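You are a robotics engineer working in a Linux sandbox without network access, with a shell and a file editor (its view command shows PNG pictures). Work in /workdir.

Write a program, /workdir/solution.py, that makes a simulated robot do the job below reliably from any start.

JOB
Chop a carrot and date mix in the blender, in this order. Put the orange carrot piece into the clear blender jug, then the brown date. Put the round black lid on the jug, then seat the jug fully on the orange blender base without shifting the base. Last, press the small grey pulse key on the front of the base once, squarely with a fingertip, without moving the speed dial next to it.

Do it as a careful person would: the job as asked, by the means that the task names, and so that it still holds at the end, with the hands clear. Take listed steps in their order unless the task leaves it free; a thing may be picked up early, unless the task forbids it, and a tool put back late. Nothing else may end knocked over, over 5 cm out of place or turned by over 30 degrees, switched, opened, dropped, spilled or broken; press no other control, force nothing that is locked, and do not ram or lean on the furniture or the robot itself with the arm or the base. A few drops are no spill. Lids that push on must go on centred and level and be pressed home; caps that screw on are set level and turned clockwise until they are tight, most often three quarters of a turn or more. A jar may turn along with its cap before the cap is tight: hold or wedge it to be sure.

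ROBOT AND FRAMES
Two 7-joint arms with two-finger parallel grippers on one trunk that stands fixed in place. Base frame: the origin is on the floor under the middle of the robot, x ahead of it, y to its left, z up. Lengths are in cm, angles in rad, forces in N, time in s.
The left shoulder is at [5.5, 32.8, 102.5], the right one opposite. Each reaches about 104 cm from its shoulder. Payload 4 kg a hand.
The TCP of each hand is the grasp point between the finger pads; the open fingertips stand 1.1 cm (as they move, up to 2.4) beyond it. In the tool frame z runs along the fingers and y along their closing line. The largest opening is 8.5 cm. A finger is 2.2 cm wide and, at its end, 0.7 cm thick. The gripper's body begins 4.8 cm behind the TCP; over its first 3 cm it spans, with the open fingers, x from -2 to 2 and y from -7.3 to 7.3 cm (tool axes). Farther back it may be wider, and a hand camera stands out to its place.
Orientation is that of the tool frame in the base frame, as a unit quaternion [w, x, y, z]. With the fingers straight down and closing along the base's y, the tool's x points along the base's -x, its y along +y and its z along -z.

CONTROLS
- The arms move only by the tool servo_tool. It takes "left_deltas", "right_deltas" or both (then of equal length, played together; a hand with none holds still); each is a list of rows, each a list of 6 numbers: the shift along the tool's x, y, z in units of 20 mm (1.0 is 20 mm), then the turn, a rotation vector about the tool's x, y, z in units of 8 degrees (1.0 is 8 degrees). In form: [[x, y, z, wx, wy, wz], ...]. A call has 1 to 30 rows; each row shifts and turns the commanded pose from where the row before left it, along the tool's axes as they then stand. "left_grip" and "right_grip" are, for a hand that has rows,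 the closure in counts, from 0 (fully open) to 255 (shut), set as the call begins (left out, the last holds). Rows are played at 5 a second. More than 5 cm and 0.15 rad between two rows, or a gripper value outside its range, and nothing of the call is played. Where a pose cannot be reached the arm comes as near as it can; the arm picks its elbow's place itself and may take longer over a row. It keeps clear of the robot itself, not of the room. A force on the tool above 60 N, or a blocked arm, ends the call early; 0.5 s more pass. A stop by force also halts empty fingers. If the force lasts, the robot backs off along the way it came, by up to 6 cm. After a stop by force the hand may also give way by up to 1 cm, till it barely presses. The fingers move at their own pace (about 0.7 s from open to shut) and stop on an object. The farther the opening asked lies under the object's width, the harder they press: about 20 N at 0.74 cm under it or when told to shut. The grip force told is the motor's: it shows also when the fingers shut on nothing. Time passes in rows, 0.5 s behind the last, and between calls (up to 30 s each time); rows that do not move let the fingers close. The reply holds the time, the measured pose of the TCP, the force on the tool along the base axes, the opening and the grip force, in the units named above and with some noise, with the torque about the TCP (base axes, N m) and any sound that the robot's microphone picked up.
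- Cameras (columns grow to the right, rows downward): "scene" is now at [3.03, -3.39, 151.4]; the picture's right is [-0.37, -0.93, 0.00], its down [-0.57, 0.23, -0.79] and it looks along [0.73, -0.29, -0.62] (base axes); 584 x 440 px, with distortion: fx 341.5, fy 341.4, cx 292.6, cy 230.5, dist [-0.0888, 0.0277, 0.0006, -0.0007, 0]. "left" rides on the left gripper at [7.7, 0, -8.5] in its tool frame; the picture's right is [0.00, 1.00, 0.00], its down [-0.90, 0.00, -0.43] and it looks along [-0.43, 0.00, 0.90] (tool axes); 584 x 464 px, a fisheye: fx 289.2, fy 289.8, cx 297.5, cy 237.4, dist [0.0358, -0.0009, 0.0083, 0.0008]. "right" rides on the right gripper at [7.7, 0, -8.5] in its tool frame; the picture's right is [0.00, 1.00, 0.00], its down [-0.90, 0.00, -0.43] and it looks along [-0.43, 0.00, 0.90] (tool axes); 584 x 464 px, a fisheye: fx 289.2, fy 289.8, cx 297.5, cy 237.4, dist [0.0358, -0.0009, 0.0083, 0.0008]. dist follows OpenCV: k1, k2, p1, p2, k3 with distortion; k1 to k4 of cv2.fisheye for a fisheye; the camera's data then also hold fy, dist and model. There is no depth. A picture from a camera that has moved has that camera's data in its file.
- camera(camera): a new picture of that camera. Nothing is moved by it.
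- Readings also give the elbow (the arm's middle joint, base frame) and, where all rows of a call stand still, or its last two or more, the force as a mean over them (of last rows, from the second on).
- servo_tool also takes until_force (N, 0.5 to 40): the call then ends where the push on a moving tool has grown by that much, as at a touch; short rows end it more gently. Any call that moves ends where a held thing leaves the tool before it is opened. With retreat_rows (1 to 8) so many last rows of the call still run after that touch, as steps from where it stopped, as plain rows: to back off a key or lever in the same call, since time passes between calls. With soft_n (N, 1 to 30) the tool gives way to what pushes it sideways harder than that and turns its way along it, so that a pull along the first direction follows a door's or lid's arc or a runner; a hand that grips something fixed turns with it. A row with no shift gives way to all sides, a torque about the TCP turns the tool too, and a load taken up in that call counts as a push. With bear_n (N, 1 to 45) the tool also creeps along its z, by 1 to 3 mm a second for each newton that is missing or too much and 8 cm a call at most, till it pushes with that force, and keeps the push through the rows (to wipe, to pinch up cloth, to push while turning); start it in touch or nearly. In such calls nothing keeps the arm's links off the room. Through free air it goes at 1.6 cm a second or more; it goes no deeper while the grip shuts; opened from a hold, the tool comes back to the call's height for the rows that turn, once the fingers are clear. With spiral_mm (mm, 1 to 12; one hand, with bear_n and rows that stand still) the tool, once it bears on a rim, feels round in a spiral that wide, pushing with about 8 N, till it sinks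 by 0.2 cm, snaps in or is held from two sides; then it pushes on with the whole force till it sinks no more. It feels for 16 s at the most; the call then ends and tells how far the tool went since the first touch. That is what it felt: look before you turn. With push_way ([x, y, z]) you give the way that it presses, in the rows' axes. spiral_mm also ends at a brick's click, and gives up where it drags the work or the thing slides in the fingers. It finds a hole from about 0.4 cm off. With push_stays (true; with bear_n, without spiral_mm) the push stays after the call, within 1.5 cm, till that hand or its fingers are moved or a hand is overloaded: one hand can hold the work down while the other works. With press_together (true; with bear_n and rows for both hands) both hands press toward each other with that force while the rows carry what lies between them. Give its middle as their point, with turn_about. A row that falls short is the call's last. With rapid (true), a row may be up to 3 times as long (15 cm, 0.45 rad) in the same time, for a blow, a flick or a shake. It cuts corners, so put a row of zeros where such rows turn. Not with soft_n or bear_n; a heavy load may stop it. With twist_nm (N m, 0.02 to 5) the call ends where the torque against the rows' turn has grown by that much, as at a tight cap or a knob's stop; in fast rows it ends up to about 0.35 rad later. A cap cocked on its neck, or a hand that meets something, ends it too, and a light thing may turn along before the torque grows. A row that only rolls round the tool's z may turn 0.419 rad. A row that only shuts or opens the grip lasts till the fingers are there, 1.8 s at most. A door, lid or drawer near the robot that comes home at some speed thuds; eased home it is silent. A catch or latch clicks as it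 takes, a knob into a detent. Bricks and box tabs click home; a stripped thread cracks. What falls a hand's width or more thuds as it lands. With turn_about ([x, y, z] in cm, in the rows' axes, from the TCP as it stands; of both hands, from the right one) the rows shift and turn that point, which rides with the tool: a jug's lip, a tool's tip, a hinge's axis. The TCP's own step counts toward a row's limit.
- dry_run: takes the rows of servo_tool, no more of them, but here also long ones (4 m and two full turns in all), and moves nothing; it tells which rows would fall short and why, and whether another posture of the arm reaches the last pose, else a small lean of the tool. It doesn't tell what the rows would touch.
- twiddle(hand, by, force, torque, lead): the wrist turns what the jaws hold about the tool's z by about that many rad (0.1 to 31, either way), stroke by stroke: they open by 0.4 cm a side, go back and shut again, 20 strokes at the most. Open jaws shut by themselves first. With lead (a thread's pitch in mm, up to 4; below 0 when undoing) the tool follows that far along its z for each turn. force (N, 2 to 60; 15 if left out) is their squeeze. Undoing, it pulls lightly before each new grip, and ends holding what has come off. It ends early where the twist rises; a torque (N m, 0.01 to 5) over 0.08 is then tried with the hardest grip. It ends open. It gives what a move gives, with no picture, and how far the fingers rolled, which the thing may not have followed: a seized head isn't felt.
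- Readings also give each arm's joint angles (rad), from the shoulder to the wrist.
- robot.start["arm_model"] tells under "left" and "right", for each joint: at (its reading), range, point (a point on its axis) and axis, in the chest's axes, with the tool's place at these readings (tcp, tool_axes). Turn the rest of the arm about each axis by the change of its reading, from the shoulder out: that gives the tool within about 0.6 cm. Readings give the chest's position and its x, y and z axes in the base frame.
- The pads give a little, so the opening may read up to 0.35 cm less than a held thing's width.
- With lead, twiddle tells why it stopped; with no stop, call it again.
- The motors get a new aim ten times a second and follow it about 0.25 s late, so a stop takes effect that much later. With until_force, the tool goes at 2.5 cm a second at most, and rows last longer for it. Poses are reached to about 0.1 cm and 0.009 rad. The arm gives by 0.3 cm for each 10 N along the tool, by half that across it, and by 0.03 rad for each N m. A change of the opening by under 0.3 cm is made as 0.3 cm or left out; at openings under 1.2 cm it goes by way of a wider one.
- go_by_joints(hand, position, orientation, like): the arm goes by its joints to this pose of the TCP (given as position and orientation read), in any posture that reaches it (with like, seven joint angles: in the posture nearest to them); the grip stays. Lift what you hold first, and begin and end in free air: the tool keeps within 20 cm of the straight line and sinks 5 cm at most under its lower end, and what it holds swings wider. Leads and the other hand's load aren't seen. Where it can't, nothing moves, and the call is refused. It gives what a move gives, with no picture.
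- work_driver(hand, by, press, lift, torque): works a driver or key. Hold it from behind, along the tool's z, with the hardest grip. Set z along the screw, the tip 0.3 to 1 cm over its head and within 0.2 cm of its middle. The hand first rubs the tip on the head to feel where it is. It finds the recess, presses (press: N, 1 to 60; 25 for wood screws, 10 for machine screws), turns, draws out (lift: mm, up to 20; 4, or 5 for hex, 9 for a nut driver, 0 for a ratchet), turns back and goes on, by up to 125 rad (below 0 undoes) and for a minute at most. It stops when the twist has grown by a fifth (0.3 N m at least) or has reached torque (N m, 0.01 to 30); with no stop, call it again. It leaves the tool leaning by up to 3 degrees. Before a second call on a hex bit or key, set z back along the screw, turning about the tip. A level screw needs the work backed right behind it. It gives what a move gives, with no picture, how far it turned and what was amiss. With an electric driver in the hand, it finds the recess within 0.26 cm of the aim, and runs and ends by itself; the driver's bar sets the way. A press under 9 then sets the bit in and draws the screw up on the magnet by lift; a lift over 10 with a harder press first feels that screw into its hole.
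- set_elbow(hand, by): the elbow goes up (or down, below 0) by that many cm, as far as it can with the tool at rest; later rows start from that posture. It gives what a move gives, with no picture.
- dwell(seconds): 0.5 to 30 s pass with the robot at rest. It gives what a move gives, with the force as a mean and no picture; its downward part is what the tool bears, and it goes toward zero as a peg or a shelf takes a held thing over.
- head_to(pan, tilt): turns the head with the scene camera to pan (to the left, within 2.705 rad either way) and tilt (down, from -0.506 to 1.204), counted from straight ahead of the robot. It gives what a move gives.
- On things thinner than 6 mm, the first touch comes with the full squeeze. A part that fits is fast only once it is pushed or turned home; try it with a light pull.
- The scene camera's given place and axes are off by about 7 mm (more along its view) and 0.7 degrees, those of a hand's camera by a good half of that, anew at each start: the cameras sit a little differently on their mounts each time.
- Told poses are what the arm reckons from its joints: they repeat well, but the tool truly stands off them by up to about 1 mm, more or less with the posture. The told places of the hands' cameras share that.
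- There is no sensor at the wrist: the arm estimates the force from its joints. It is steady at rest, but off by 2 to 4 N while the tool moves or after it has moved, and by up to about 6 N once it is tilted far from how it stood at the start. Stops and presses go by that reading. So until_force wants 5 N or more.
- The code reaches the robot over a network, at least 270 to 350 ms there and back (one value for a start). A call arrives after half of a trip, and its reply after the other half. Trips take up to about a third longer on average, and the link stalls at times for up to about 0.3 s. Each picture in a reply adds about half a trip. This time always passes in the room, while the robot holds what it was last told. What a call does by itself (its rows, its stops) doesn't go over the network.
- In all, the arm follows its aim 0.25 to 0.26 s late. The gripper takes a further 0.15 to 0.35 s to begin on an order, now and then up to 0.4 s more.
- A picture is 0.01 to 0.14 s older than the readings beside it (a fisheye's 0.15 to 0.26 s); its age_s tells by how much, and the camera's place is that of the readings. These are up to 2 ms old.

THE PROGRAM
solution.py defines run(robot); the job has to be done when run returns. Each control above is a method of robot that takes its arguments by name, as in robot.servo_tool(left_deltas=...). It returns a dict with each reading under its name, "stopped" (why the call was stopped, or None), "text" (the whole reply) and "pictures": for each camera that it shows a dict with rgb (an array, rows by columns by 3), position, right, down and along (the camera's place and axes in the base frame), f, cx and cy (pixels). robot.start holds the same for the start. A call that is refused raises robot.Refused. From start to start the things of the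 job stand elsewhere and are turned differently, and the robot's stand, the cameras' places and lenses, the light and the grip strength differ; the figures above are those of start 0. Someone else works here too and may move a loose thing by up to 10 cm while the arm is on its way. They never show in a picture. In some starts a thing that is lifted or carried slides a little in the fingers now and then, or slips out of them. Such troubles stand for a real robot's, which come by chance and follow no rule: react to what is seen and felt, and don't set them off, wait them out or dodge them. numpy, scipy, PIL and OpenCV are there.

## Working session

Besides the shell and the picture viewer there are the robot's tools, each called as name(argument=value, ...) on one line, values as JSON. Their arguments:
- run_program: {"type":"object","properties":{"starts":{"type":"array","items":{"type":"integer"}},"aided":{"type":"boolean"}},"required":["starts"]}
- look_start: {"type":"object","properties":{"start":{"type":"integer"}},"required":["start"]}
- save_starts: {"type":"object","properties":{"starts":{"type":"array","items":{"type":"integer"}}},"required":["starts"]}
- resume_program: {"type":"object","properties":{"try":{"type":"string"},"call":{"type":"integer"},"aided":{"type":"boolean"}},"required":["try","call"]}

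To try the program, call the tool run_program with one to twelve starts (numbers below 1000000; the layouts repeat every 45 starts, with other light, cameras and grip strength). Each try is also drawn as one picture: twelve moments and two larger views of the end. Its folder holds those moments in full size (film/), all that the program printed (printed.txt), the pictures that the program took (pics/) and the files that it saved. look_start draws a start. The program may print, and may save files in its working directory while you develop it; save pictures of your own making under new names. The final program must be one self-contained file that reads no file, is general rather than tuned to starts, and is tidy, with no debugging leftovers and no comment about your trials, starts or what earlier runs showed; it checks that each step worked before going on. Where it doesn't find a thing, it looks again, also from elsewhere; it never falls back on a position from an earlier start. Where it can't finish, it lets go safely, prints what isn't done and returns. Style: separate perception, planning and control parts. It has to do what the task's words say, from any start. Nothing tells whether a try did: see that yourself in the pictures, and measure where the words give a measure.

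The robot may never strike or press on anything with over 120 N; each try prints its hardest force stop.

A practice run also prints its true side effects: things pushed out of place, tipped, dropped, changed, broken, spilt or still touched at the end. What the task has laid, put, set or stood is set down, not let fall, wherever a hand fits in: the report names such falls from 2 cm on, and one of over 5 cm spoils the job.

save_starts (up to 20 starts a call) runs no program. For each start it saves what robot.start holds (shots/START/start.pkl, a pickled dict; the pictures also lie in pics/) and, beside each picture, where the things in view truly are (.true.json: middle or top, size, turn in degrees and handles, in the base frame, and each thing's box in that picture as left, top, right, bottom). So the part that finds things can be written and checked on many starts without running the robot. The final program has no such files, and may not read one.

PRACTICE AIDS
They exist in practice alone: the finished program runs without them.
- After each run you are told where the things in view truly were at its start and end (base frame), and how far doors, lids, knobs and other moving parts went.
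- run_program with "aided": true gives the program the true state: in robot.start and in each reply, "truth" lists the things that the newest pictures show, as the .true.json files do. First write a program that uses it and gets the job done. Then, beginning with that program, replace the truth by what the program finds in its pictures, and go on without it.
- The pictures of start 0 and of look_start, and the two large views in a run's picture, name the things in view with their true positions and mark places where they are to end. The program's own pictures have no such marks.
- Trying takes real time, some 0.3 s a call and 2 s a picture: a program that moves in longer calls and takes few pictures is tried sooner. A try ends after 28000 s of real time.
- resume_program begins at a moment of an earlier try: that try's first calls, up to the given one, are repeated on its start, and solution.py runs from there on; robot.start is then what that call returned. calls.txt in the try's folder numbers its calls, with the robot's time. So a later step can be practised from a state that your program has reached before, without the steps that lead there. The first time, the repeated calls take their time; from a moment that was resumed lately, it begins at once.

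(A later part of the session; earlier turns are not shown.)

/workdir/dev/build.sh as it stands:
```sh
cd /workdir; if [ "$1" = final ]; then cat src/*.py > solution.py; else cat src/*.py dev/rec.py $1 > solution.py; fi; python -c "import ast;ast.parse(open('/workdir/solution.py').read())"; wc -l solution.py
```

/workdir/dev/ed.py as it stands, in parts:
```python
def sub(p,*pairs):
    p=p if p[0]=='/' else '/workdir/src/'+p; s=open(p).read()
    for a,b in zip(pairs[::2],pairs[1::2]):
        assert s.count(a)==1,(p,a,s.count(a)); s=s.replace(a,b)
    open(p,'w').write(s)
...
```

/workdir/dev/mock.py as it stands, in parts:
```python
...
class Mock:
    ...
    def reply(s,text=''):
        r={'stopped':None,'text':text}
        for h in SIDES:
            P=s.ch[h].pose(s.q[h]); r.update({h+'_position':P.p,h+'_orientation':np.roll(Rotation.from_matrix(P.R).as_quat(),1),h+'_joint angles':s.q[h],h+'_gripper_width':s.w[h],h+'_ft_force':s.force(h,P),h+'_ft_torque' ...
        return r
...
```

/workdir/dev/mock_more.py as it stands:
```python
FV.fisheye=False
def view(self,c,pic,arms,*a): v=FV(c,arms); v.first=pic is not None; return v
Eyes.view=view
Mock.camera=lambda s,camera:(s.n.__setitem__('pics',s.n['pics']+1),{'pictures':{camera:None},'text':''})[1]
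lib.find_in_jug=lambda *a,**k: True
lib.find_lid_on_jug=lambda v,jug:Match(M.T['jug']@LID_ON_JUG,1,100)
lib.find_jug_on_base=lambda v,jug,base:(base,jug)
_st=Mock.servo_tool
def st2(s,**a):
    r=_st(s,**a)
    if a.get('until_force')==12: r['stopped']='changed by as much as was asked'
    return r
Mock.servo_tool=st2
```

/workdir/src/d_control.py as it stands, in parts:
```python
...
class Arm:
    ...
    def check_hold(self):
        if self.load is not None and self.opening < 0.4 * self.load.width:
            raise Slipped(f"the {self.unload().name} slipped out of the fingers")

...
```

```bash
cd /workdir && cat src/c2_errands.py src/d_control.py
```

```text
# ======================================================================================
# Planning: the ways in which each thing can be taken and put down
# ======================================================================================

@dataclass(eq=False)
class Errand:
    """The options for a step, the fingers' opening in it, and the margins of the things that it comes close to."""
    options: list
    opening: float = None
    margins: dict = field(default_factory=dict)
    keep_clear: list = field(default_factory=list)
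    lifts: tuple = None


@dataclass(eq=False)
class Load:
    """A held thing: its pose in the tool frame, where it was taken from, and the opening that it keeps up."""
    name: str
    grip: Pose
    home: Pose
    width: float = 0.0

    def balls(self):
        """Balls that cover the thing, the last one in its middle."""
        if self.name in PIECES:
            length, radius, _ = PIECES[self.name]
            balls = [(side * (length - radius), 0, radius, radius) for side in (-1, 1, 0)]
        else:
            balls = [(*place[:2], 2.2, 2.0) for place in np.vstack([6.4 * ROUND[::3], 3.4 * ROUND[::6], UP])]
        if self.name == "jug":
            balls = [(x, y, z + LID_ON_JUG.p[2], r) for x, y, z, r in balls[:16:2]] + [(0, 0, 6, 5.7), (0, 0, 15, 6.6)]
        balls = np.array(balls, float)
        return np.column_stack([self.grip.at(balls[:, :3]), balls[:, 3]])


def both_ways(*angles):
    """Angles given in degrees, each with both signs."""
    return np.unique(np.outer(angles, [1, -1])) * DEG


def all_round(step):
    return np.arange(0, 360, step) * DEG


def reach_down(axes, middle, floor, openings):
    """The tool pose with these axes that has a point between its pads and no finger corner below a floor."""
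    corners = [(x, side * (opening / 2 + 0.7), fingertip(opening))
               for x in (-1.1, 1.1) for side in (-1, 1) for opening in openings]
    pose = Pose(middle + 0.9 * axes[2, 0] * axes[:, 0], axes)
    return pose.back((pose.at(corners)[:, 2].min() - floor) / axes[2, 2])


def first_lookout(chain, tool, gaze, swing):
    """Raise a hand from its start pose, so that its camera faces where the head looks."""
    wrist = tool.at(chain.wrist)
    wrist = 41 * heading(bearing(wrist) + np.clip(wrap(gaze - bearing(wrist)) / 2, -0.2, 0.2)) + wrist[2] * UP
    poses = [tool_pose(wrist, gaze + swing, pitch * DEG, roll).back(chain.wrist[2])
             for pitch in (40, 50) for roll in (0, np.pi)]
    return Errand([Option([pose], 0.1 * tool.angle_to(pose) - 0.05 * (pose.p - tool.p)[2]) for pose in poses])


def lookouts(spot, pitches, distance, gaze=None):
    """Poses from which a hand's camera looks down on a spot by one of these pitches, best toward the heading gaze."""
    sight = Pose(np.array([7.7, 0, -8.5]), turn([0, -14 * DEG, 0])).back(-distance)
    return Errand([Option([tool_pose(spot, yaw, pitch * DEG, roll) @ sight.inverse()],
                          0.005 * abs(pitch - pitches[0]) + (0 if gaze is None else wrap(yaw - gaze) ** 2 / 2))
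                   for yaw in all_round(30) for pitch in pitches for roll in (0, np.pi)], FULL_OPENING)


def rests(chain, tool, keep_clear):
    """Poses in front of its own shoulder in which an arm can wait."""
    poses = [tool_pose(chain.shoulder + radius * heading(yaw) + rise * UP, yaw, pitch * DEG, roll).back(chain.wrist[2])
             for yaw in both_ways(0, 25, 50, 75, 100) for radius, rise in ((22, 48), (32, 42), (28, 56))
             for pitch in (90, 60) for roll in all_round(90)]
    return Errand([Option([pose], 0.005 * norm(pose.p - tool.p) + 0.1 * pose.angle_to(tool)) for pose in poses],
                  keep_clear=keep_clear)


def piece_grasps(name, piece):
    """Hover, take and lift, best from straight above and across the piece's length."""
    length, radius, height = PIECES[name]
    opening, options = 2 * np.hypot(length, radius) + 0.7, []
    for askew, flip, lean, sideways in product(both_ways(0, 20, 40, 65), (0, np.pi), both_ways(0, 12, 24, 36),
                                               both_ways(0, 8)):
        axes = tool_pose(piece.p, piece.yaw + askew + flip, np.pi / 2 - lean).R @ turn([sideways, 0, 0])
        grasp = reach_down(axes, piece.p + height * UP, COUNTER + 0.15 * height, (opening, 2 * radius))
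        cost = (askew / 0.7) ** 2 + (lean / 0.55) ** 2 / radius + (sideways / 0.2 / radius) ** 2
        options.append(Option([grasp.back(8), grasp, grasp.shifted(6 * UP)], cost))
    return Errand(options, opening, {name: 0})


def piece_releases(jug):
    """Hover over the jug, then reach into its mouth as deep as the hand fits."""
    options = []
    for yaw, lean, depth in product(all_round(30), both_ways(0, 15, 30, 45, 57), (3.5, 2, 0)):
        low = tool_pose(jug.at(UP * (JUG_WALL[1][1] - depth)) - lean * heading(yaw), yaw, np.pi / 2 - lean)
        options.append(Option([low.shifted(UP * (depth + 7.5)), low], 0.15 * (3.5 - depth) + 0.7 * lean ** 2))
    return Errand(options, None, {"jug": 1.2, "handle": 1.2})


def set_downs(load):
    """Bring a load over the place where it was taken, or over a free place near it."""
    shifts = [np.zeros(3)] + [radius * heading(yaw) for radius in (3, 7, 12) for yaw in all_round(45)]
    return Errand([Option([load.home.shifted(shift + 3 * UP) @ load.grip.inverse()], 0.05 * norm(shift)) for shift in shifts])


def lid_entry(seated):
    """The lid's way into the jug's mouth: its near edge first, which centres it, and then level."""
    ahead = seated.R[:, 0]
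    tilted = seated.turned(-10 * DEG * seated.R[:, 1], seated.at([-6.9, 0, LID_DISC[1]]))
    return [tilted.shifted(0.9 * ahead + 2.5 * UP), tilted.shifted(0.9 * ahead + 0.6 * UP),
            tilted.shifted(-0.1 * ahead + 0.3 * UP), seated.shifted(0.3 * UP)]


def lid_way(jug, yaw, side):
    """The lid's poses from a halt beside the jug, where it does not hide the jug from the hand, to its seat."""
    seated = Pose.upright(jug.at(LID_ON_JUG.p), yaw)
    over = seated.shifted(6 * UP)
    return [over.shifted(seated.R @ [-11, 27 * side, 0]), over] + lid_entry(seated)


def lid_grasps(lid, jug):
    """Hover, take the knob and lift, in such a way that the lid can then be put on."""
    options = []
    for yaw, pitch, swing, side in product(all_round(20), (85, 72, 60, 50), both_ways(0, 30), (1, -1)):
        grasp = reach_down(lid.R @ tool_pose(lid.p, yaw - lid.yaw, pitch * DEG).R, lid.at(4.4 * UP), lid.p[2] + 3.2,
                           [2 * KNOB_RADIUS])
        in_lid = Pose.upright(lid.p, yaw).inverse() @ grasp
        way = [pose @ in_lid for pose in lid_way(jug, yaw + swing, side)]
        cost = 0.01 * (85 - pitch) + 0.2 * abs(swing) + 0.01 * norm((way[0].p - lid.p)[:2])
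        options.append(Option([grasp.back(8), grasp, grasp.shifted(5 * UP)] + way, cost))
    return Errand(options, FULL_OPENING, {"lid": 0, "jug": 1.0})


def lid_placings(jug, load):
    ways = [[pose @ load.grip.inverse() for pose in lid_way(jug, yaw, side)] for yaw in all_round(15) for side in (1, -1)]
    return Errand([Option(way, 0.01 * norm((way[0].p - load.home.p)[:2])) for way in ways], None, {"jug": 0, "handle": 0})


def jug_ways(jug, base):
    """The jug's poses up, across in front of the base and down onto it, and the cost of each such way."""
    seat = base.at(JUG_ON_BASE.p)
    over = seat + 4.5 * UP
    raised = np.r_[jug.p[:2], over[2]]
    for swing, bulge in product(both_ways(0, 15, 27, 38, 52, 75), (0.2, 0.05)):
        middle = (raised + over) / 2 - bulge * norm(over - raised) * base.R[:, 0]
        yield ([Pose.upright(place, jug.yaw + share * swing)
                for place, share in ((raised, 0), (middle, 0.5), (over, 1), (seat, 1))], 0.3 * abs(swing) + 0.2 - bulge)


def hook_poses(side):
    """In the jug's frame: the hand before the handle, its shut fingers in it, deep enough to spread, and bearing it."""
    inside, deep, loaded = (tool_pose((radius, 0, height), side * 93 * DEG, -2 * DEG, side * roll * DEG).back(-depth)
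                            for radius, height, roll, depth in ((8.15, 15.95, 96, -0.3), (8.25, 15.95, 96, 1.0),
                                                                (8.1, 16.1, 99, 1.0)))
    return [inside.back(5.5), inside, deep, loaded]


def hooks(jug, base):
    """Halt, then pass both fingers through the handle, one over the other, such that the jug can then be seated."""
    options, halts = [], ((8, 0, 0), (6, 15, 0), (5, 28, 0), (7, 5, 20))
    for side, (back, pitch, swing), (way, cost) in product((1, -1), halts, jug_ways(jug, base)):
        before, *_, loaded = poses = hook_poses(side)
        halt = before.turned(-side * DEG * np.array([pitch, 0, swing]), before.p).back(back)
        poses = [jug @ pose for pose in [halt.shifted([0.2 * swing, 0, 2 + 0.1 * pitch])] + poses]
        options.append(Option(poses + [pose @ loaded for pose in way] + [way[-1] @ before], cost + 0.01 * pitch))
    return Errand(options, 0.0, {"jug": 0, "handle": 0}, lifts=(JUG_WEIGHT, loaded.local(JUG_MIDDLE)))


def jug_turnings(jug, by):
    """Pinch the handle and lead it round the standing jug."""
    options = []
    for angle, pitch in product(both_ways(0, 20, 40), (10, 25, 40, 55)):
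        pinch = jug @ tool_pose((JUG_HANDLE[3][0], 0, 17), np.pi + angle, pitch * DEG).back(1.0)
        arc = [pinch.turned(UP * by * share, jug.p) for share in (0, 0.25, 0.5, 0.75, 1)]
        if abs(angle) + pitch * DEG < 70 * DEG:
            options.append(Option([pinch.back(8)] + arc + [arc[-1].back(8)], angle ** 2 + (pitch / 60) ** 2))
    return Errand(options, 4.0, {"jug": 0.5, "handle": 0})


def key_presses(base):
    """Halt before the key, then touch it with the shut fingers, as squarely as there is room for."""
    options = []
    for yaw, pitch, roll in product(both_ways(0, 4, 8, 13, 20), np.array([0, 5, 10, 16]) * DEG, both_ways(0, 90)):
        touch = base @ tool_pose(KEY_FACE, yaw, pitch, roll).back(fingertip(0))
        options.append(Option([touch.shifted(-7 * base.R[:, 0]), touch], (np.hypot(yaw, pitch) / 0.22) ** 2))
    return Errand(options, 0.0, {"base": 0})


# ======================================================================================
# Control
# ======================================================================================

FAST, CAREFUL, SLOW = 3.0, 1.5, 0.5
TOUCH = 8.0


class Arm:
    """One arm with its gripper, what it holds, and the poses that lead it out of a tight place."""

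    def __init__(self, machine, side):
        self.machine, self.side = machine, side
        self.chain = Chain(machine.readings, side)
        self.load = None
        self.way_out = []
        self.handicap = 0.0

    def reading(self, name):
        return np.array(self.machine.readings[f"{self.side}_{name}"], float)

    @property
    def pose(self):
        return Pose(self.reading("position"), Rotation.from_quat(np.roll(self.reading("orientation"), -1)).as_matrix())

    @property
    def q(self):
        return self.reading("joint angles")

    @property
    def opening(self):
        return float(self.reading("gripper_width"))

    @property
    def force(self):
        return self.reading("ft_force")

    @property
    def torque(self):
        return self.reading("ft_torque")

    def hand(self, opening=None):
        """Balls that cover the hand and its load."""
        balls = hand_balls(self.opening if opening is None else opening)
        return balls if self.load is None else np.vstack([balls, self.load.balls()])

    def servo(self, poses, still=1, **more):
        """Play one row for each pose, and then some rows at rest. Tells whether a touch ended them."""
        steps = [start.inverse() @ end for start, end in zip([self.pose] + poses, poses)]
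        rows = [np.r_[step.p / 2, turn_vector(step.R) / (8 * DEG)].tolist() for step in steps] + [[0.0] * 6] * still
        stopped = self.machine.call("servo_tool", **{f"{self.side}_deltas": rows}, **more)["stopped"] or ""
        touched = "as much as was asked" in stopped
        if not touched and ("blocked" in stopped or "force" in stopped):
            raise Trouble(f"the {self.side} arm met something")
        return touched

    def unload(self):
        """Note that the load has left the hand and should be somewhere below it."""
        load, self.load = self.load, None
        self.machine.kitchen.expect(load.name, Pose(np.r_[self.pose.p[:2], COUNTER]))
        return load

    def check_hold(self):
        if self.load is not None and self.opening < 0.4 * self.load.width:
            raise Slipped(f"the {self.unload().name} slipped out of the fingers")

    def set_opening(self, opening):
        counts = int(round(255 * (1 - np.clip(opening / FULL_OPENING, 0, 1))))
        self.servo([], still=7, **{f"{self.side}_grip": counts})

    def move(self, poses, step=FAST, until_force=None):
        """Pass poses in straight lines, by rows of that length. Tells whether a touch ended the move."""
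        guard = {} if until_force is None else {"until_force": until_force}
        stalls = 0
        while stalls < 3:
            way = [pose for start, end in zip([self.pose] + poses, poses) for pose in start.steps_to(end, step, step / 25)]
            if self.servo(way[:29], **guard):
                return True
            reached = int(np.argmin([self.pose.gap_to(pose, 10) - 0.02 * i for i, pose in enumerate(way[:29])]))
            if len(way) <= 29 and self.pose.gap_to(way[-1], 10) < 0.35 + 0.2 * stalls:
                return False
            stalls += reached < 10
            poses = way[min(reached + 1, len(way) - 1):]
        raise Trouble(f"the {self.side} arm does not get to its aim")

    def carry(self, poses, step, until_force=None):
        """Move such that the load passes these poses."""
        return self.move([pose @ self.load.grip.inverse() for pose in poses], step, until_force)

    def lower(self, by, until_force):
        """Aim lower, without making up for what holds the hand back. Tells whether that force was met."""
        return self.servo(self.pose.steps_to(self.pose.shifted(-by * UP), max(0.15, by / 26), 1), 3, until_force=until_force)

    def swing(self, q, splits=2):
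        """Go by the joints to a posture. Tells whether the arm is then in it."""
        goal = self.chain.pose(q)
        try:
            reply = self.machine.call("go_by_joints", hand=self.side, position=goal.p.tolist(), like=q.tolist(),
                                      orientation=np.roll(Rotation.from_matrix(goal.R).as_quat(), 1).tolist())
        except self.machine.robot.Refused:
            return splits > 0 and self.swing((self.q + q) / 2, splits - 1) and self.swing(q, splits - 1)
        if reply["stopped"]:
            raise Trouble(f"the {self.side} arm was stopped on its way")
        return np.abs(self.q - q).max() < 0.3


class Machine:
    """The robot with its newest readings, and its moves through the free room."""

    def __init__(self, robot, kitchen):
        self.robot, self.kitchen = robot, kitchen
        self.readings = dict(robot.start)
        self.clicks = 0
        self.arms = [Arm(self, side) for side in SIDES]

    def call(self, control, **arguments):
        reply = getattr(self.robot, control)(**arguments)
        self.readings.update(reply)
        self.clicks += "click" in reply["text"]
        for arm in self.arms:
            arm.check_hold()
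        return reply

    def picture(self, camera):
        return self.call("camera", camera=camera)["pictures"][camera]

    def face(self, spot):
        sight = spot - self.robot.start["pictures"]["scene"]["position"][2] * UP
        self.call("head_to", pan=float(bearing(sight)), tilt=float(np.arctan2(-sight[2], norm(sight[:2]))))

    def other(self, arm):
        return self.arms[arm is self.arms[0]]

    def holder(self, name):
        return next((arm for arm in self.arms if arm.load and arm.load.name == name), None)

    def free_arms(self):
        return [arm for arm in self.arms if arm.load is None]

    def planner(self, arm, errand, alone=False, over_counter=False):
        other = self.other(arm)
        fixed = [Rod(other.chain.shoulder, other.chain.shoulder - 30 * UP, 7.0)]
        fixed += [] if alone else arm_obstacles(other.chain, other.q)
        fixed += [self.kitchen.drop] if over_counter else []
        return ArmPlanner(arm.chain, arm.q, arm.hand(errand.opening), fixed + self.kitchen.obstacles({}),
                          fixed + self.kitchen.obstacles(errand.margins) + errand.keep_clear, errand.lifts)

    def best_arm(self, errands, arms=None):
        """The cost of the errands for the arm that suits them best, that arm and its plans."""
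        best = np.inf, None, []
        for arm, extra in zip(arms or self.arms, (0, 0.3)):
            plans, extra = [], extra + arm.handicap
            for errand in errands:
                if extra + sum(plan.cost for plan in plans) + 0.4 < best[0]:
                    plans += self.planner(arm, errand, alone=True).plans(errand.options)[:1]
            cost = extra + sum(plan.cost for plan in plans)
            if len(plans) == len(errands) and cost < best[0]:
                best = cost, arm, plans
        return best

    def assign(self, errands, arms=None):
        """Choose the arm for the errands, and take the other one out of its way."""
        _, arm, plans = self.best_arm(errands, arms)
        if arm is None:
            raise OutOfReach("neither arm finds room for it")
        other = self.other(arm)
        self.arms = [arm, other]
        postures = np.vstack([plan.postures[::-4] for plan in plans] + [plan.postures[0] for plan in plans])
        swept = [solid for q in postures for solid in arm_obstacles(arm.chain, q)]
        rest = rests(other.chain, other.pose, [Group(swept, 8.0)])
        if self.planner(other, rest).gaps(other.q, rest.keep_clear)[0, 0] < 0.6:
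            self.approach(other, rest)
        return arm

    def travel(self, arm, errand, joint_cost=0.5):
        """Approach an errand, if need be by way of a rest; an arm that finds no way is less apt to be chosen again."""
        try:
            return self.approach(arm, errand, joint_cost)
        except OutOfReach:
            arm.handicap += 2.0
            if arm.load is not None:
                raise
        self.approach(arm, rests(arm.chain, arm.pose, []))
        return self.approach(arm, errand)

    def approach(self, arm, errand, joint_cost=0.5):
        """Take an arm to the beginning of the best option, and give that option's poses."""
        if errand.opening is not None and errand.opening < arm.opening - 0.3:
            arm.set_opening(errand.opening)
        loaded = over_counter = arm.load is not None
        for routes in range(6):
            planner = self.planner(arm, errand, over_counter=over_counter)
            plan, route = planner.first_passable(planner.plans(errand.options, joint_cost + routes + loaded))
            if plan is None and not over_counter:
                break
            if plan is None:
                over_counter = False
                continue
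            if route is None:
                arm.move(plan.lead)
                if errand.opening is not None and errand.opening > arm.opening + 0.3:
                    arm.set_opening(errand.opening)
                return plan.option.poses
            all(arm.swing(q) for q in route)
        raise OutOfReach(f"the {arm.side} arm finds no free way")
```

```bash
cd /workdir && grep -h -o "stopped[^|]*left the tool[^|]*" runs/0*/log.txt | sort | uniq -c | head; grep -n "left the tool" runs/025_start15/log.txt | cut -c1-400; cat dev/rec.py; cat dev/mall.sh; cat dev/sum.py; cat dev/lg.sh
```

```text
      1 stopped in row 14 (left hand): the held thing left the tool; the commanded pose is now the measured one
      1 stopped in row 14 (right hand): the held thing left the tool; the commanded pose is now the measured one
      1 stopped in row 5 (left hand): the held thing left the tool; the commanded pose is now the measured one
96:  112    L servo 5  [-18.9  43.   10.5] F [-0.4 -0.3 -2.5] w 4.8 !! stopped in row 5 (left hand): the held thing left the tool; the commanded pose is now the measured one


# ---------------- dev recorder
import pickle as _pk, time as _tm, builtins as _bi, io as _io
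np.set_printoptions(precision=2, suppress=True, linewidth=200)
_run = run
class _R: pass
_S = _R(); _S.T = {}; _S.fresh = {}; _S.shots = []; _S.t = 0; _S.step = ''; _S.cook = None; _S.log = open('log.txt', 'w')
def _log(*a):
    _bi.print('%5.0f' % _S.t, *a, file=_S.log, flush=True)
def print(*a):
    _bi.print(*a); _log('PRINT', *a)
def _loc(p):
    F = _S.cook and _S.cook.kitchen.frame
    return np.round(F.local(p) if F else np.array(p), 1)
def _true(name, T):
    n = {'base': 'blender drive', 'jug': 'blender jar', 'lid': 'blender lid', 'carrot': 'carrot piece', 'date': 'date'}[name]
    if n not in T: return None
    t = T[n]; c = np.array(t['centre'] if 'centre' in t else t['top'], float); y = t['yaw'] * DEG
    if name == 'jug':
        y += np.pi / 2
        if 'blender beater' in T: return np.array(T['blender beater']['centre']), UP * 3.1, y, t['tilt']
        return c, np.array([2.3, 0, 12.55]), y, t['tilt']
    if name == 'base': return c, UP * 16.6, y + np.pi / 2, 0
    return c, UP * {'lid': 2.6, 'carrot': 1.4, 'date': .9}[name], y + {'lid': 0, 'carrot': 79, 'date': -4}[name] * DEG, t['tilt']
def _err(name, m, T):
    if m is None: return 'none'
    s = 's%.2f n%d%s' % (m.support, m.seen, '' if m.whole else ' nohandle'); t = _true(name, T)
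    if t is None: return s + ' at %s yaw %d tilt %.1f' % (_loc(m.pose.p), m.pose.yaw / DEG, m.pose.tilt / DEG)
    dy = wrap(m.pose.yaw - t[2]) / DEG
    if name in PIECES: dy = (dy + 90) % 180 - 90
    return s + ' err %s' % (m.pose.at(t[1]) - t[0]) + (' %.0fdeg' % dy if name != 'lid' else '') + (' tilt %.1f/%d' % (m.pose.tilt / DEG, t[3]) if m.pose.tilt > 1e-4 else '')
class _Proxy:
    def __init__(s, r): s.r = r; s.start = r.start; s.Refused = r.Refused; s.note(r.start)
    def note(s, rep):
        _S.t = rep.get('time', _S.t)
        if rep.get('truth') is not None and rep.get('pictures'):
            _S.fresh = {t['name']: t for t in rep['truth']}; _S.T.update(_S.fresh)
    def __getattr__(s, name):
        def f(**a):
            try: rep = getattr(s.r, name)(**a)
            except s.Refused as e: _log('REFUSED', name, str(e)[:200], np.array(a.get('like', []))); raise
            s.note(rep)
            h = a.get('hand') or ('left' if 'left_deltas' in a else 'right' if 'right_deltas' in a else None)
            if h:
                extra = [l[:130] for l in rep['text'].split('\n') if not l.startswith(('left_', 'right_', 'chest', 'head', 'time', 'left joints', 'right joints', 'stops so far'))]
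                what = 'JOINTS err %.2f q %s' % (np.abs(np.array(rep[h + '_joint angles']) - a['like']).max(), np.array(a['like'])) if 'like' in a else 'servo %d %s' % (len(a.get(h + '_deltas', [])), ' '.join('%s=%s' % (k[-5:], v) for k, v in a.items() if 'deltas' not in k))
                _log('  ', h[0].upper(), what, _loc(rep[h + '_position']), 'F', np.array(rep[h + '_ft_force']), *(['T', np.array(rep[h + '_ft_torque'])] if _S.cook.machine.holder('jug') else []), 'w', rep[h + '_gripper_width'], *(['!!'] + extra if extra else []))
            return rep
        return f
_v = Eyes.view
def _view(self, camera, picture, arms, *a):
    v = _v(self, camera, picture, arms, *a); v.number = len(_S.shots); v.T = _S.fresh; v.name = camera; K = _S.cook.kitchen
    P = lambda p: None if p is None else (p.p, p.R)
    pic = dict(picture); pic['rgb'] = cv2.imencode('.png', picture['rgb'])[1]
    _S.shots.append(dict(cam=camera, pic=pic, camera=P(v.camera), white=np.median(self.whites[camera], 0), blockers=np.array(v.blockers), T=_S.fresh, allT=dict(_S.T), step=_S.step, t=_S.t,
        things={k: P(p) for k, p in K.things.items()}, frame=P(K.frame), lidded=K.lidded, loose=list(K.loose), tools={a.side: P(a.pose) for a in arms}, w={a.side: a.opening for a in arms}, q={a.side: a.q for a in arms},
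        loads={a.side: a.load and (a.load.name, P(a.load.grip)) for a in arms}))
    _log('PIC', v.number, camera, 'eye', _loc(v.eye))
    return v
Eyes.view = _view
_f = Kitchen.find
def _find(self, name, view, *a, **k):
    m = _f(self, name, view, *a, **k)
    t = _true(name, view.T)
    if m is not None or (t is not None and view.sees(t[0])): _log('      see', view.number, view.name[0], name, _err(name, m, view.T))
    return m
Kitchen.find = _find
def _wrap(fn, name):
    def g(view, *a, **k):
        m = fn(view, *a, **k); _log('      HELD', view.number, fn.__name__, _err(name, m, view.T)); return m
    return g
find_held_lid = _wrap(find_held_lid, 'lid'); find_hooked_jug = _wrap(find_hooked_jug, 'jug')
_si = sits_in
def sits_in(pose, seat, play):
    ok = _si(pose, seat, play); _log('      SITS', ok, pose.p - seat.p, 'tilt %.1f' % (pose.tilt / DEG), [(n, _S.fresh[n].get('centre', _S.fresh[n].get('top')), _S.fresh[n].get('tilt')) for n in ('blender lid', 'blender jar mouth', 'blender drive') if n in _S.fresh]); return ok
_fj = find_in_jug
def find_in_jug(name, view, jug):
    m = _fj(name, view, jug); _log('      INJUG', view.number, name, _err(name, m, view.T)); return m
_fp = ArmPlanner.first_passable
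def _first(self, plans):
    p, r = _fp(self, plans)
    if p is None: _log('NOPLAN', len(plans)); return p, r
    F = _S.cook.kitchen.frame; R = (F.R.T if F else np.eye(3)) @ p.option.poses[0].R
    _log('plan', 'LR'[int(self.chain.shoulder[1] < 0)], 'cost %.2f (%.2f)' % (p.cost, p.option.cost), 'lead', p.lead and len(p.lead), 'route', r and len(r), 'yaw %d pitch %d' % (bearing(R[:, 2]) / DEG, -np.arcsin(R[2, 2].clip(-1, 1)) / DEG), p.postures[0])
    return p, r
ArmPlanner.first_passable = _first
_a = Cook.attempt
def _att(self, step, tries):
    _S.cook = self; _S.step = getattr(step, '__name__', None) or step.args[0]; _log('=== STEP', _S.step); return _a(self, step, tries)
Cook.attempt = _att
def run(robot):
    t0 = _tm.time()
    try: _run(_Proxy(robot))
    finally:
        _pk.dump(_S.shots, open('shots.pkl', 'wb')); print('t %d real %d cpu %d pics %d' % (_S.t, _tm.time() - t0, _tm.process_time(), len(_S.shots)))
cd /workdir/dev; (./py mock.py $(seq 0 2 44) > o0.txt 2>&1 & ./py mock.py $(seq 1 2 43) > o1.txt 2>&1; wait); cat o0.txt o1.txt | tr -d "'" | sed ':a;N;$!ba;s/\n     / /g; s/servo: [0-9]*, //g; s/, pics: [0-9]*//g'
# sum.py run : troubles + notable events per start
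import sys,glob,re
for d in sorted(glob.glob('/workdir/runs/%03d_start*'%int(sys.argv[1])),key=lambda d:int(d.split('start')[1])):
    try: L=open(d+'/log.txt').read().split('\n')
    except OSError: continue
    steps=[l.split()[0] for l in L if '=== STEP' in l]
    print(d.split('_')[-1],'steps@',' '.join(steps),'lowerings',sum('servo 16 force=12' in l and ' T ' in l for l in L),'refused',sum('REFUSED' in l for l in L),'noplan',sum('NOPLAN' in l for l in L))
    for l in L:
        if 'PRINT Tr' in l or 'leant' in l or 'blocked' in l or 'limit' in l or 'left the tool' in l or 'SITS False' in l or 'reach' in l or ('JOINTS err' in l and float(l.split('err')[1].split()[0])>.3): print('   ',re.sub(r'  +',' ',l)[:190])
# lg.sh run start from-step [n]
sed -n "/=== STEP $3/,\$p" /workdir/runs/$(printf %03d $1)_start$2/log.txt | sed 's/stopped in row/row/; s/the force on the tool changed by as much as was asked.*/TOUCH/; s/  */ /g' | cut -c1-${W:-150} | head -${4:-60}
```

```bash
cd /workdir/dev && cat > /tmp/e.py <<'EOF'
from ed import *
sub('d_control.py','''    def check_hold(self):
        if self.load is not None and self.opening < 0.4 * self.load.width:
            raise Slipped''','''    def check_hold(self, stopped):
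        """Notice if the fingers have lost what they pinched."""
        if self.load and self.load.width and ("left the tool" in stopped or self.opening < 0.4 * self.load.width):
            raise Slipped''',
'''            arm.check_hold()
''','''            arm.check_hold(reply["stopped"] or "")
''')
EOF
./py /tmp/e.py; cat ed.py; sed -n 1,200p mock.py
```

```text
def sub(p,*pairs):
    p=p if p[0]=='/' else '/workdir/src/'+p; s=open(p).read()
    for a,b in zip(pairs[::2],pairs[1::2]):
        assert s.count(a)==1,(p,a,s.count(a)); s=s.replace(a,b)
    open(p,'w').write(s)
def block(p,start,end,new):
    p='/workdir/src/'+p; s=open(p).read(); assert s.count(start)==1,(start,s.count(start)); a=s.index(start); b=s.index(end,a+1) if end else len(s)
    open(p,'w').write(s[:a]+new+s[b:])
"""Kinematic mock: python mock.py start [start...]; perfect perception. env MOVE=name: displace that thing."""
import sys,time
sys.path.insert(0,'/workdir/dev')
import lib
from lib import *
NAMES={'base':'blender drive','jug':'blender jar','lid':'blender lid','carrot':'carrot piece','date':'date'}
V=int(os.environ.get('V',0))
class Mock:
    class Refused(Exception): pass
    def __init__(s,k,rng):
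        s.start=st(k%45); T=truth(k%45); o,th=roomframe(T); s.F=F=Pose.upright(o+UP*84.9,th)
        s.T={'base':F,'jug':F@Pose.upright([-19,21,0],-135*DEG),'carrot':F@Pose.upright([-21.3,67.6,0],80*DEG),'lid':Pose.upright(TP_(T,'blender lid').p),'date':TP_(T,'date')}
        for n in os.environ.get('MOVE','').split():
            for _ in range(1000):
                P=s.T[n].shifted(heading(rng.uniform(0,7))*rng.uniform(5,10)); l=F.local(P.p); r={'jug':7.5,'lid':8,'base':11}.get(n,2.5)
                K=Kitchen(); K.lay_out(F); K.things={m:v for m,v in s.T.items() if m!=n}
                if l[0]>-27+r*.6 and min(o.distance(P.p+6*UP*(n!='x')*.3) for o in K.zones[2:]+[x for _,x in K.solids()])>r: break
            s.T[n]=P if n=='lid' else P.turned(UP*rng.uniform(-.35,.35),P.p); print(' moved',n,l[:2],round((s.T[n].yaw-F.yaw)/DEG))
        s.ch={h:Chain(s.start,h) for h in SIDES}; s.q={h:np.array(s.start[h+'_joint angles']) for h in SIDES}; s.w={h:8.5 for h in SIDES}
        s.K=Kitchen(); s.K.lay_out(F); s.gap=(99,''); s.n={'servo':0,'joints':0,'pics':0}; s.t=0; s.step=''; s.q0=dict(s.q); s.held=None
    def check(s,h,q):
        if np.abs(q-s.q0[h]).max()<.05: return
        c,r=s.ch[h].balls(q,hand_balls(s.w[h]))
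        for i,z in enumerate(s.K.zones[2:]):
            g=(z.distance(c)-r).min()
            if g<s.gap[0]: s.gap=(round(float(g),1),h,i,s.step)
    def force(s,h,P):
        a=s.cook.machine.holder('jug')
        if not a or a.side!=h: return np.zeros(3)
        p=s.T['base'].local((P@a.load.grip).p); return -7.3*UP*(p[2]>(16.6 if norm(p[:2])<3 else 0))
    def reply(s,text=''):
        r={'stopped':None,'text':text}
        for h in SIDES:
            P=s.ch[h].pose(s.q[h]); r.update({h+'_position':P.p,h+'_orientation':np.roll(Rotation.from_matrix(P.R).as_quat(),1),h+'_joint angles':s.q[h],h+'_gripper_width':s.w[h],h+'_ft_force':s.force(h,P),h+'_ft_torque':np.zeros(3)})
        return r
    def servo_tool(s,**a):
        h='left' if 'left_deltas' in a else 'right'; P=s.ch[h].pose(s.q[h]); s.n['servo']+=1; assert len(a[h+'_deltas'])<=30
        if h+'_grip' in a:
            s.w[h]=8.5*(1-a[h+'_grip']/255)
            if s.w[h]==0:
                for n,w in(('carrot',2.8),('date',1.8),('lid',5.7)):
                    if n in s.cook.kitchen.loose and norm(s.T[n].p+UP*(5 if n=='lid' else 2)-P.p)<2.8: s.w[h]=w
                if norm(s.T['jug'].at([10.6,0,17])-P.p)<2: s.w[h]=1.5
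        for r in a[h+'_deltas']:
            r=np.array(r); assert norm(r[:3])*2<5 and norm(r[3:])*8*DEG<.15
            P=P@Pose(r[:3]*2,turn(r[3:]*8*DEG)); s.q[h]=s.ch[h].reach(s.q[h][None],P.p[None],P.R[None],5)[0][0]; s.check(h,s.q[h]); s.t+=.2
        s.t+=.9
        k=s.T['base'].local(P.at([0,0,2.45]))-KEY_FACE
        return s.reply('heard: click' if .25<k[0]<1 and norm(k[1:])<1 else '')
    def dwell(s,**a): return s.reply()
    def go_by_joints(s,hand,position,orientation,like):
        q=np.array(like); s.n['joints']+=1; s.t+=np.abs(q-s.q[hand]).max()/.35+1
        for t in np.linspace(0,1,20): s.check(hand,s.q[hand]+t*(q-s.q[hand]))
        s.q[hand]=q; return s.reply()
    def head_to(s,**a): return s.reply()
    def camera(s,camera): s.n['pics']+=1; return {'pictures':{camera:None}}
class FV:
    def __init__(s,c,arms):
        s.c=c; s.first=False
        if c=='scene': s.eye=np.array([3,0,151.])
        else: P=[a for a in arms if a.side==c][0].pose; s.eye=P.at([7.7,0,-8.5]); s.ax=P.R@[-.43,0,.9]
def view(self,c,pic,arms): v=FV(c,arms); v.first=pic is not None; return v
Eyes.view=view
def find(self,name,v,anywhere):
    if v.first and os.environ.get('BLIND'): return None
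    if name!='base' and self.frame is None: return None
    P=M.T[name]
    if v.c=='scene': return Match(P.shifted(RANDOM.normal(0,.6,3)*[1,1,0]),1,100)
    return Match(P,1,100) if unit(P.p+UP*{'jug':12,'base':10}.get(name,0)-v.eye)@v.ax>.55 else None
Kitchen.find=find
_e=Kitchen.expect
def expect(self,name,pose): _e(self,name,pose); M.T[name]=self.things[name]
Kitchen.expect=expect
lib.find_held_lid=lib.find_hooked_jug=lambda v,g,*a: Match(g,1,100)
exec(open('/workdir/dev/mock_more.py').read())
_fp=ArmPlanner.first_passable
def fp(self,plans):
    p,r=_fp(self,plans)
    if p is not None:
        M.worst[M.step]=max(M.worst.get(M.step,0),round(float(p.cost),1)); R=M.F.R.T@p.option.poses[0].R
        if V: print('  ',M.step,'LR'[int(self.chain.shoulder[1]<0)],'cost %.2f (%.2f)'%(p.cost,p.option.cost),'lead',p.lead and len(p.lead),'route',r and len(r),M.F.local(p.option.poses[0].p).round(),'yaw %d pitch %d'%(bearing(R[:,2])/DEG,-np.arcsin(R[2,2].clip(-1,1))/DEG),p.postures[0],'%.0fs'%(time.process_time()-t0))
    elif V: print('   no plan',len(plans))
    return p,r
ArmPlanner.first_passable=fp
_a=Cook.attempt
def att(self,step,tries):
    M.cook=self; M.step=getattr(step,'__name__',None) or step.args[0]; _a(self,step,tries); M.arms+=self.machine.arms[0].side[0]
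Cook.attempt=att
for k in map(int,sys.argv[1:]):
    M=Mock(k,np.random.default_rng(k)); M.worst={}; M.arms=''; t0=time.process_time(); print(k,round(M.F.yaw/DEG),end=' ')
    run(M); print('    ',M.arms,M.n,'t %d cpu %d'%(M.t,time.process_time()-t0),'gap',M.gap,list(M.worst.values()),flush=True)
```

```bash
cd /workdir && sh dev/mall.sh | cut -c1-150
```

```text
0 3 Traceback (most recent call last):
  File "/workdir/dev/mock.py", line 91, in <module>
    run(M); print(    ,M.arms,M.n,t %d cpu %d%(M.t,time.process_time()-t0),gap,M.gap,list(M.worst.values()),flush=True)
    ~~~^^^
  File "/workdir/src/e_job.py", line 449, in run
    cook.attempt(step, tries)
    ~~~~~~~~~~~~^^^^^^^^^^^^^
  File "/workdir/dev/mock.py", line 87, in att
    M.cook=self; M.step=getattr(step,__name__,None) or step.args[0]; _a(self,step,tries); M.arms+=self.machine.arms[0].side[0]                        
  File "/workdir/src/e_job.py", line 179, in attempt
    return step()
  File "/workdir/src/e_job.py", line 253, in put_in
    arm = self.machine.holder(name) or self.take_piece(name)                                   ~~~~~~~~~~~~~~~^^^^^^
  File "/workdir/src/e_job.py", line 248, in take_piece
    arm, poses = self.scout.close_in(name, partial(piece_grasps, name), later=later)             ~~~~~~~~~~~~~~~~~~~^^^^^^^^^^^^^^^^^^^^^^^^^^^^^^^^^^
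  File "/workdir/src/e_job.py", line 133, in close_in
    seen = self.sight(arm, name, rough)
  File "/workdir/src/e_job.py", line 115, in sight
    if match := self.look(arm.side, name):            ~~~~~~~~~^^^^^^^^^^^^^^^^
  File "/workdir/src/e_job.py", line 17, in look
    view = self.view(camera)
  File "/workdir/src/e_job.py", line 13, in view
    return self.eyes.view(camera, self.machine.picture(camera), self.machine.arms, of_load)                              ~~~~~~~~~~~~~~~~~~~~^^^^^^^^
  File "/workdir/src/d_control.py", line 126, in picture
    return self.call("camera", camera=camera)["pictures"][camera]       ~~~~~~~~~^^^^^^^^^^^^^^^^^^^^^^^^^
  File "/workdir/src/d_control.py", line 122, in call
    arm.check_hold(reply["stopped"] or "")               ~~~~~^^^^^^^^^^^
KeyError: stopped
1 -5 Traceback (most recent call last):
  File "/workdir/dev/mock.py", line 91, in <module>
    run(M); print(    ,M.arms,M.n,t %d cpu %d%(M.t,time.process_time()-t0),gap,M.gap,list(M.worst.values()),flush=True)
    ~~~^^^
  File "/workdir/src/e_job.py", line 449, in run
    cook.attempt(step, tries)
    ~~~~~~~~~~~~^^^^^^^^^^^^^
  File "/workdir/dev/mock.py", line 87, in att
    M.cook=self; M.step=getattr(step,__name__,None) or step.args[0]; _a(self,step,tries); M.arms+=self.machine.arms[0].side[0]                        
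  File "/workdir/src/e_job.py", line 179, in attempt
    return step()
  File "/workdir/src/e_job.py", line 253, in put_in
    arm = self.machine.holder(name) or self.take_piece(name)                                   ~~~~~~~~~~~~~~~^^^^^^
  File "/workdir/src/e_job.py", line 248, in take_piece
    arm, poses = self.scout.close_in(name, partial(piece_grasps, name), later=later)             ~~~~~~~~~~~~~~~~~~~^^^^^^^^^^^^^^^^^^^^^^^^^^^^^^^^^^
  File "/workdir/src/e_job.py", line 133, in close_in
    seen = self.sight(arm, name, rough)
  File "/workdir/src/e_job.py", line 115, in sight
    if match := self.look(arm.side, name):            ~~~~~~~~~^^^^^^^^^^^^^^^^
  File "/workdir/src/e_job.py", line 17, in look
    view = self.view(camera)
  File "/workdir/src/e_job.py", line 13, in view
    return self.eyes.view(camera, self.machine.picture(camera), self.machine.arms, of_load)                              ~~~~~~~~~~~~~~~~~~~~^^^^^^^^
  File "/workdir/src/d_control.py", line 126, in picture
    return self.call("camera", camera=camera)["pictures"][camera]       ~~~~~~~~~^^^^^^^^^^^^^^^^^^^^^^^^^
  File "/workdir/src/d_control.py", line 122, in call
    arm.check_hold(reply["stopped"] or "")               ~~~~~^^^^^^^^^^^
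KeyError: stopped
```

```bash
cd /workdir/dev && cat > /tmp/e.py <<'EOF'
from ed import *
sub('d_control.py','''        reply = getattr(self.robot, control)(**arguments)
        self.readings.update(reply)
''','''        reply = dict(getattr(self.robot, control)(**arguments))
        reply["stopped"] = reply.get("stopped") or ""
        self.readings.update(reply)
''',
'''arm.check_hold(reply["stopped"] or "")''','''arm.check_hold(reply["stopped"])''',
'''**more)["stopped"] or ""''','''**more)["stopped"]''')
EOF
./py /tmp/e.py; cd ..; sh dev/mall.sh | cut -c1-130
```

```text
0 3 Done. lrlrrrr {joints: 10} t 257 cpu 13 gap (2.0, right, 4, pulse) [1.2, 2.8, 0.5, 0.9, 1.8, 0.3]
2 48 Done. lllllll {joints: 6} t 209 cpu 15 gap (0.9, left, 2, carrot) [1.7, 2.4, 0.5, 1.0, 1.6, 0.2]
4 7 Done. lrrrrrr {joints: 10} t 235 cpu 15 gap (2.0, right, 4, pulse) [2.0, 1.9, 0.7, 1.1, 1.5, 0.2]
6 47 Done. lllllrr {joints: 6} t 229 cpu 15 gap (1.3, left, 2, carrot) [1.3, 0.4, 0.5, 1.2, 1.8, 0.1]
8 6 Done. lrrrrrr {joints: 13} t 229 cpu 18 gap (2.0, right, 4, pulse) [1.6, 2.0, 0.6, 1.2, 1.4, 0.3]
10 1 Done. lrrrrrr {joints: 7} t 217 cpu 13 gap (2.9, right, 7, pulse) [1.3, 3.1, 0.4, 1.4, 1.7, 0.2]
12 1 Done. lrrrrrr {joints: 4} t 243 cpu 12 gap (2.0, right, 4, pulse) [1.3, 0.4, 0.3, 1.0, 1.8, 0.2]
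14 6 Done. lrrrrrr {joints: 6} t 213 cpu 13 gap (2.0, right, 4, pulse) [1.7, 2.3, 0.5, 0.9, 1.4, 0.2]
16 -6 Done. lrrrrrr {joints: 6} t 243 cpu 15 gap (3.2, right, 14, date) [1.6, 0.5, 0.5, 0.9, 1.4, 0.2]
18 2 Done. lrrrrrr {joints: 8} t 244 cpu 15 gap (2.1, right, 14, date) [1.3, 1.6, 0.3, 0.9, 1.6, 0.3]
20 6 Done. lrrrrrr {joints: 3} t 215 cpu 14 gap (2.3, right, 14, date) [1.5, 1.5, 0.3, 1.4, 1.4, 0.3]
22 0 Done. lrrrrrr {joints: 4} t 243 cpu 12 gap (4.0, right, 7, stand_back) [1.3, 0.3, 0.4, 1.0, 1.7, 0.3]
24 2 Done. lrrrrrr {joints: 7} t 210 cpu 11 gap (4.0, right, 7, pulse) [1.2, 0.8, 0.3, 1.4, 1.4, 0.3]
26 -41 Done. lrrrrrr {joints: 13} t 266 cpu 17 gap (1.3, right, 2, carrot) [1.0, 1.6, 0.3, 1.6, 1.8, 0.2]
28 -4 Done. lrrrrrr {joints: 9} t 239 cpu 15 gap (3.4, right, 14, date) [1.3, 1.6, 0.3, 1.0, 1.6, 0.3]
30 1 Done. lrrrrrr {joints: 8} t 218 cpu 14 gap (2.0, right, 4, pulse) [2.1, 2.5, 0.6, 0.8, 1.8, 0.2]
32 47 Done. lllllrr {joints: 6} t 215 cpu 14 gap (1.9, right, 7, pulse) [1.6, 1.0, 0.9, 1.1, 1.9, 0.1]
34 -5 Done. lrrrrrr {joints: 10} t 256 cpu 15 gap (3.4, right, 14, date) [1.3, 1.6, 0.4, 1.6, 1.5, 0.2]
36 49 Done. lllllll {joints: 4} t 206 cpu 10 gap (3.8, left, 2, date) [1.6, 0.7, 0.6, 1.1, 1.7, 0.1]
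38 -3 Done. lrrrrrr {joints: 6} t 244 cpu 15 gap (4.0, right, 7, stand_back) [1.5, 0.8, 0.6, 0.9, 1.4, 0.2]
40 -3 Done. lrrrrrr {joints: 6} t 249 cpu 12 gap (4.0, right, 7, stand_back) [1.3, 0.8, 0.4, 1.5, 1.5, 0.2]
42 -42 Done. lrrrrrr {joints: 10} t 259 cpu 17 gap (2.0, right, 4, pulse) [1.4, 1.8, 0.4, 1.2, 1.8, 0.2]
44 3 Done. lrrrrrr {joints: 7} t 215 cpu 11 gap (2.0, right, 4, pulse) [1.3, 1.6, 3.7, 0.7, 1.8, 0.2]
1 -5 Done. lrrrrrr {joints: 6} t 249 cpu 13 gap (3.9, right, 2, date) [1.3, 1.0, 0.4, 1.5, 1.5, 0.3]
3 -4 Done. lrrrrrr {joints: 6} t 247 cpu 13 gap (2.0, right, 4, pulse) [1.3, 0.6, 0.3, 1.6, 1.4, 0.2]
5 -1 Done. lrrrrrr {joints: 11} t 260 cpu 16 gap (3.1, right, 2, put_lid_on) [1.5, 1.7, 1.4, 0.9, 1.8, 0.3]
7 2 Done. lrrrrrr {joints: 8} t 230 cpu 16 gap (2.0, right, 4, pulse) [1.7, 2.2, 0.7, 1.1, 1.9, 0.3]
9 1 Done. lrrrrrr {joints: 9} t 258 cpu 17 gap (2.6, right, 2, carrot) [1.4, 1.8, 0.3, 1.0, 1.5, 0.2]
11 -5 Done. lrrrrrr {joints: 6} t 253 cpu 12 gap (3.8, right, 7, stand_back) [1.3, 0.7, 0.4, 1.6, 1.5, 0.3]
13 2 Done. lrrrrrr {joints: 6} t 241 cpu 12 gap (2.0, right, 4, pulse) [1.3, 0.9, 0.3, 0.9, 1.4, 0.2]
15 40 Done. lllllrr {joints: 2} t 217 cpu 24 gap (1.2, left, 14, date) [1.5, 2.4, 0.6, 2.0, 1.6, 0.3]
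17 -3 Done. lrrrrrr {joints: 6} t 250 cpu 12 gap (4.0, right, 7, stand_back) [1.3, 0.2, 0.3, 1.6, 1.7, 0.2]
19 -2 Done. lrrrrrr {joints: 8} t 254 cpu 20 gap (1.1, right, 14, date) [1.3, 3.5, 0.4, 1.0, 1.8, 0.4]
21 0 Done. lrrrrrr {joints: 8} t 241 cpu 14 gap (2.1, right, 14, date) [1.3, 2.0, 0.3, 0.9, 1.4, 0.3]
23 -3 Done. lrrrrrr {joints: 6} t 248 cpu 12 gap (3.7, right, 2, put_lid_on) [1.3, 0.9, 0.4, 1.6, 1.5, 0.3]
25 4 Done. lrrrrrr {joints: 6} t 213 cpu 12 gap (2.0, right, 4, pulse) [1.2, 1.6, 0.3, 0.9, 1.5, 0.3]
27 42 Done. lllllrr {joints: 2} t 224 cpu 15 gap (1.3, left, 2, carrot) [1.4, 1.3, 0.4, 1.1, 1.5, 0.3]
29 5 Done. lrrrrrr {joints: 4} t 214 cpu 11 gap (2.0, right, 4, pulse) [1.6, 1.1, 0.5, 0.8, 1.4, 0.3]
31 7 Done. lrrrrrr {joints: 6} t 212 cpu 14 gap (1.6, right, 14, date) [1.3, 3.2, 0.6, 0.7, 1.4, 0.2]
33 7 Done. lrrrrrr {joints: 9} t 221 cpu 11 gap (2.0, right, 4, pulse) [1.4, 1.6, 2.9, 0.8, 1.4, 0.2]
35 52 Done. lllllll {joints: 6} t 216 cpu 10 gap (1.3, left, 2, carrot) [1.4, 0.9, 0.4, 0.9, 1.3, 0.1]
37 0 Done. lrrrrrr {joints: 9} t 247 cpu 15 gap (3.2, right, 7, carrot) [1.3, 1.7, 0.3, 0.9, 1.6, 0.4]
39 4 Done. lrrrrrr {joints: 9} t 223 cpu 15 gap (2.4, right, 14, date) [1.8, 2.1, 0.3, 0.9, 1.6, 0.2]
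41 -6 Done. lrrrrrr {joints: 11} t 258 cpu 14 gap (2.7, right, 14, date) [1.6, 1.8, 0.3, 1.6, 1.5, 0.2]
43 2 Done. lrlrrrr {joints: 7} t 226 cpu 10 gap (2.0, right, 4, pulse) [1.2, 3.1, 0.5, 0.7, 1.8, 0.3]
```

```bash
cd /workdir && sh dev/build.sh && python -c "import ast;ast.parse(open('solution.py').read())"
```

```text
2184 solution.py
```

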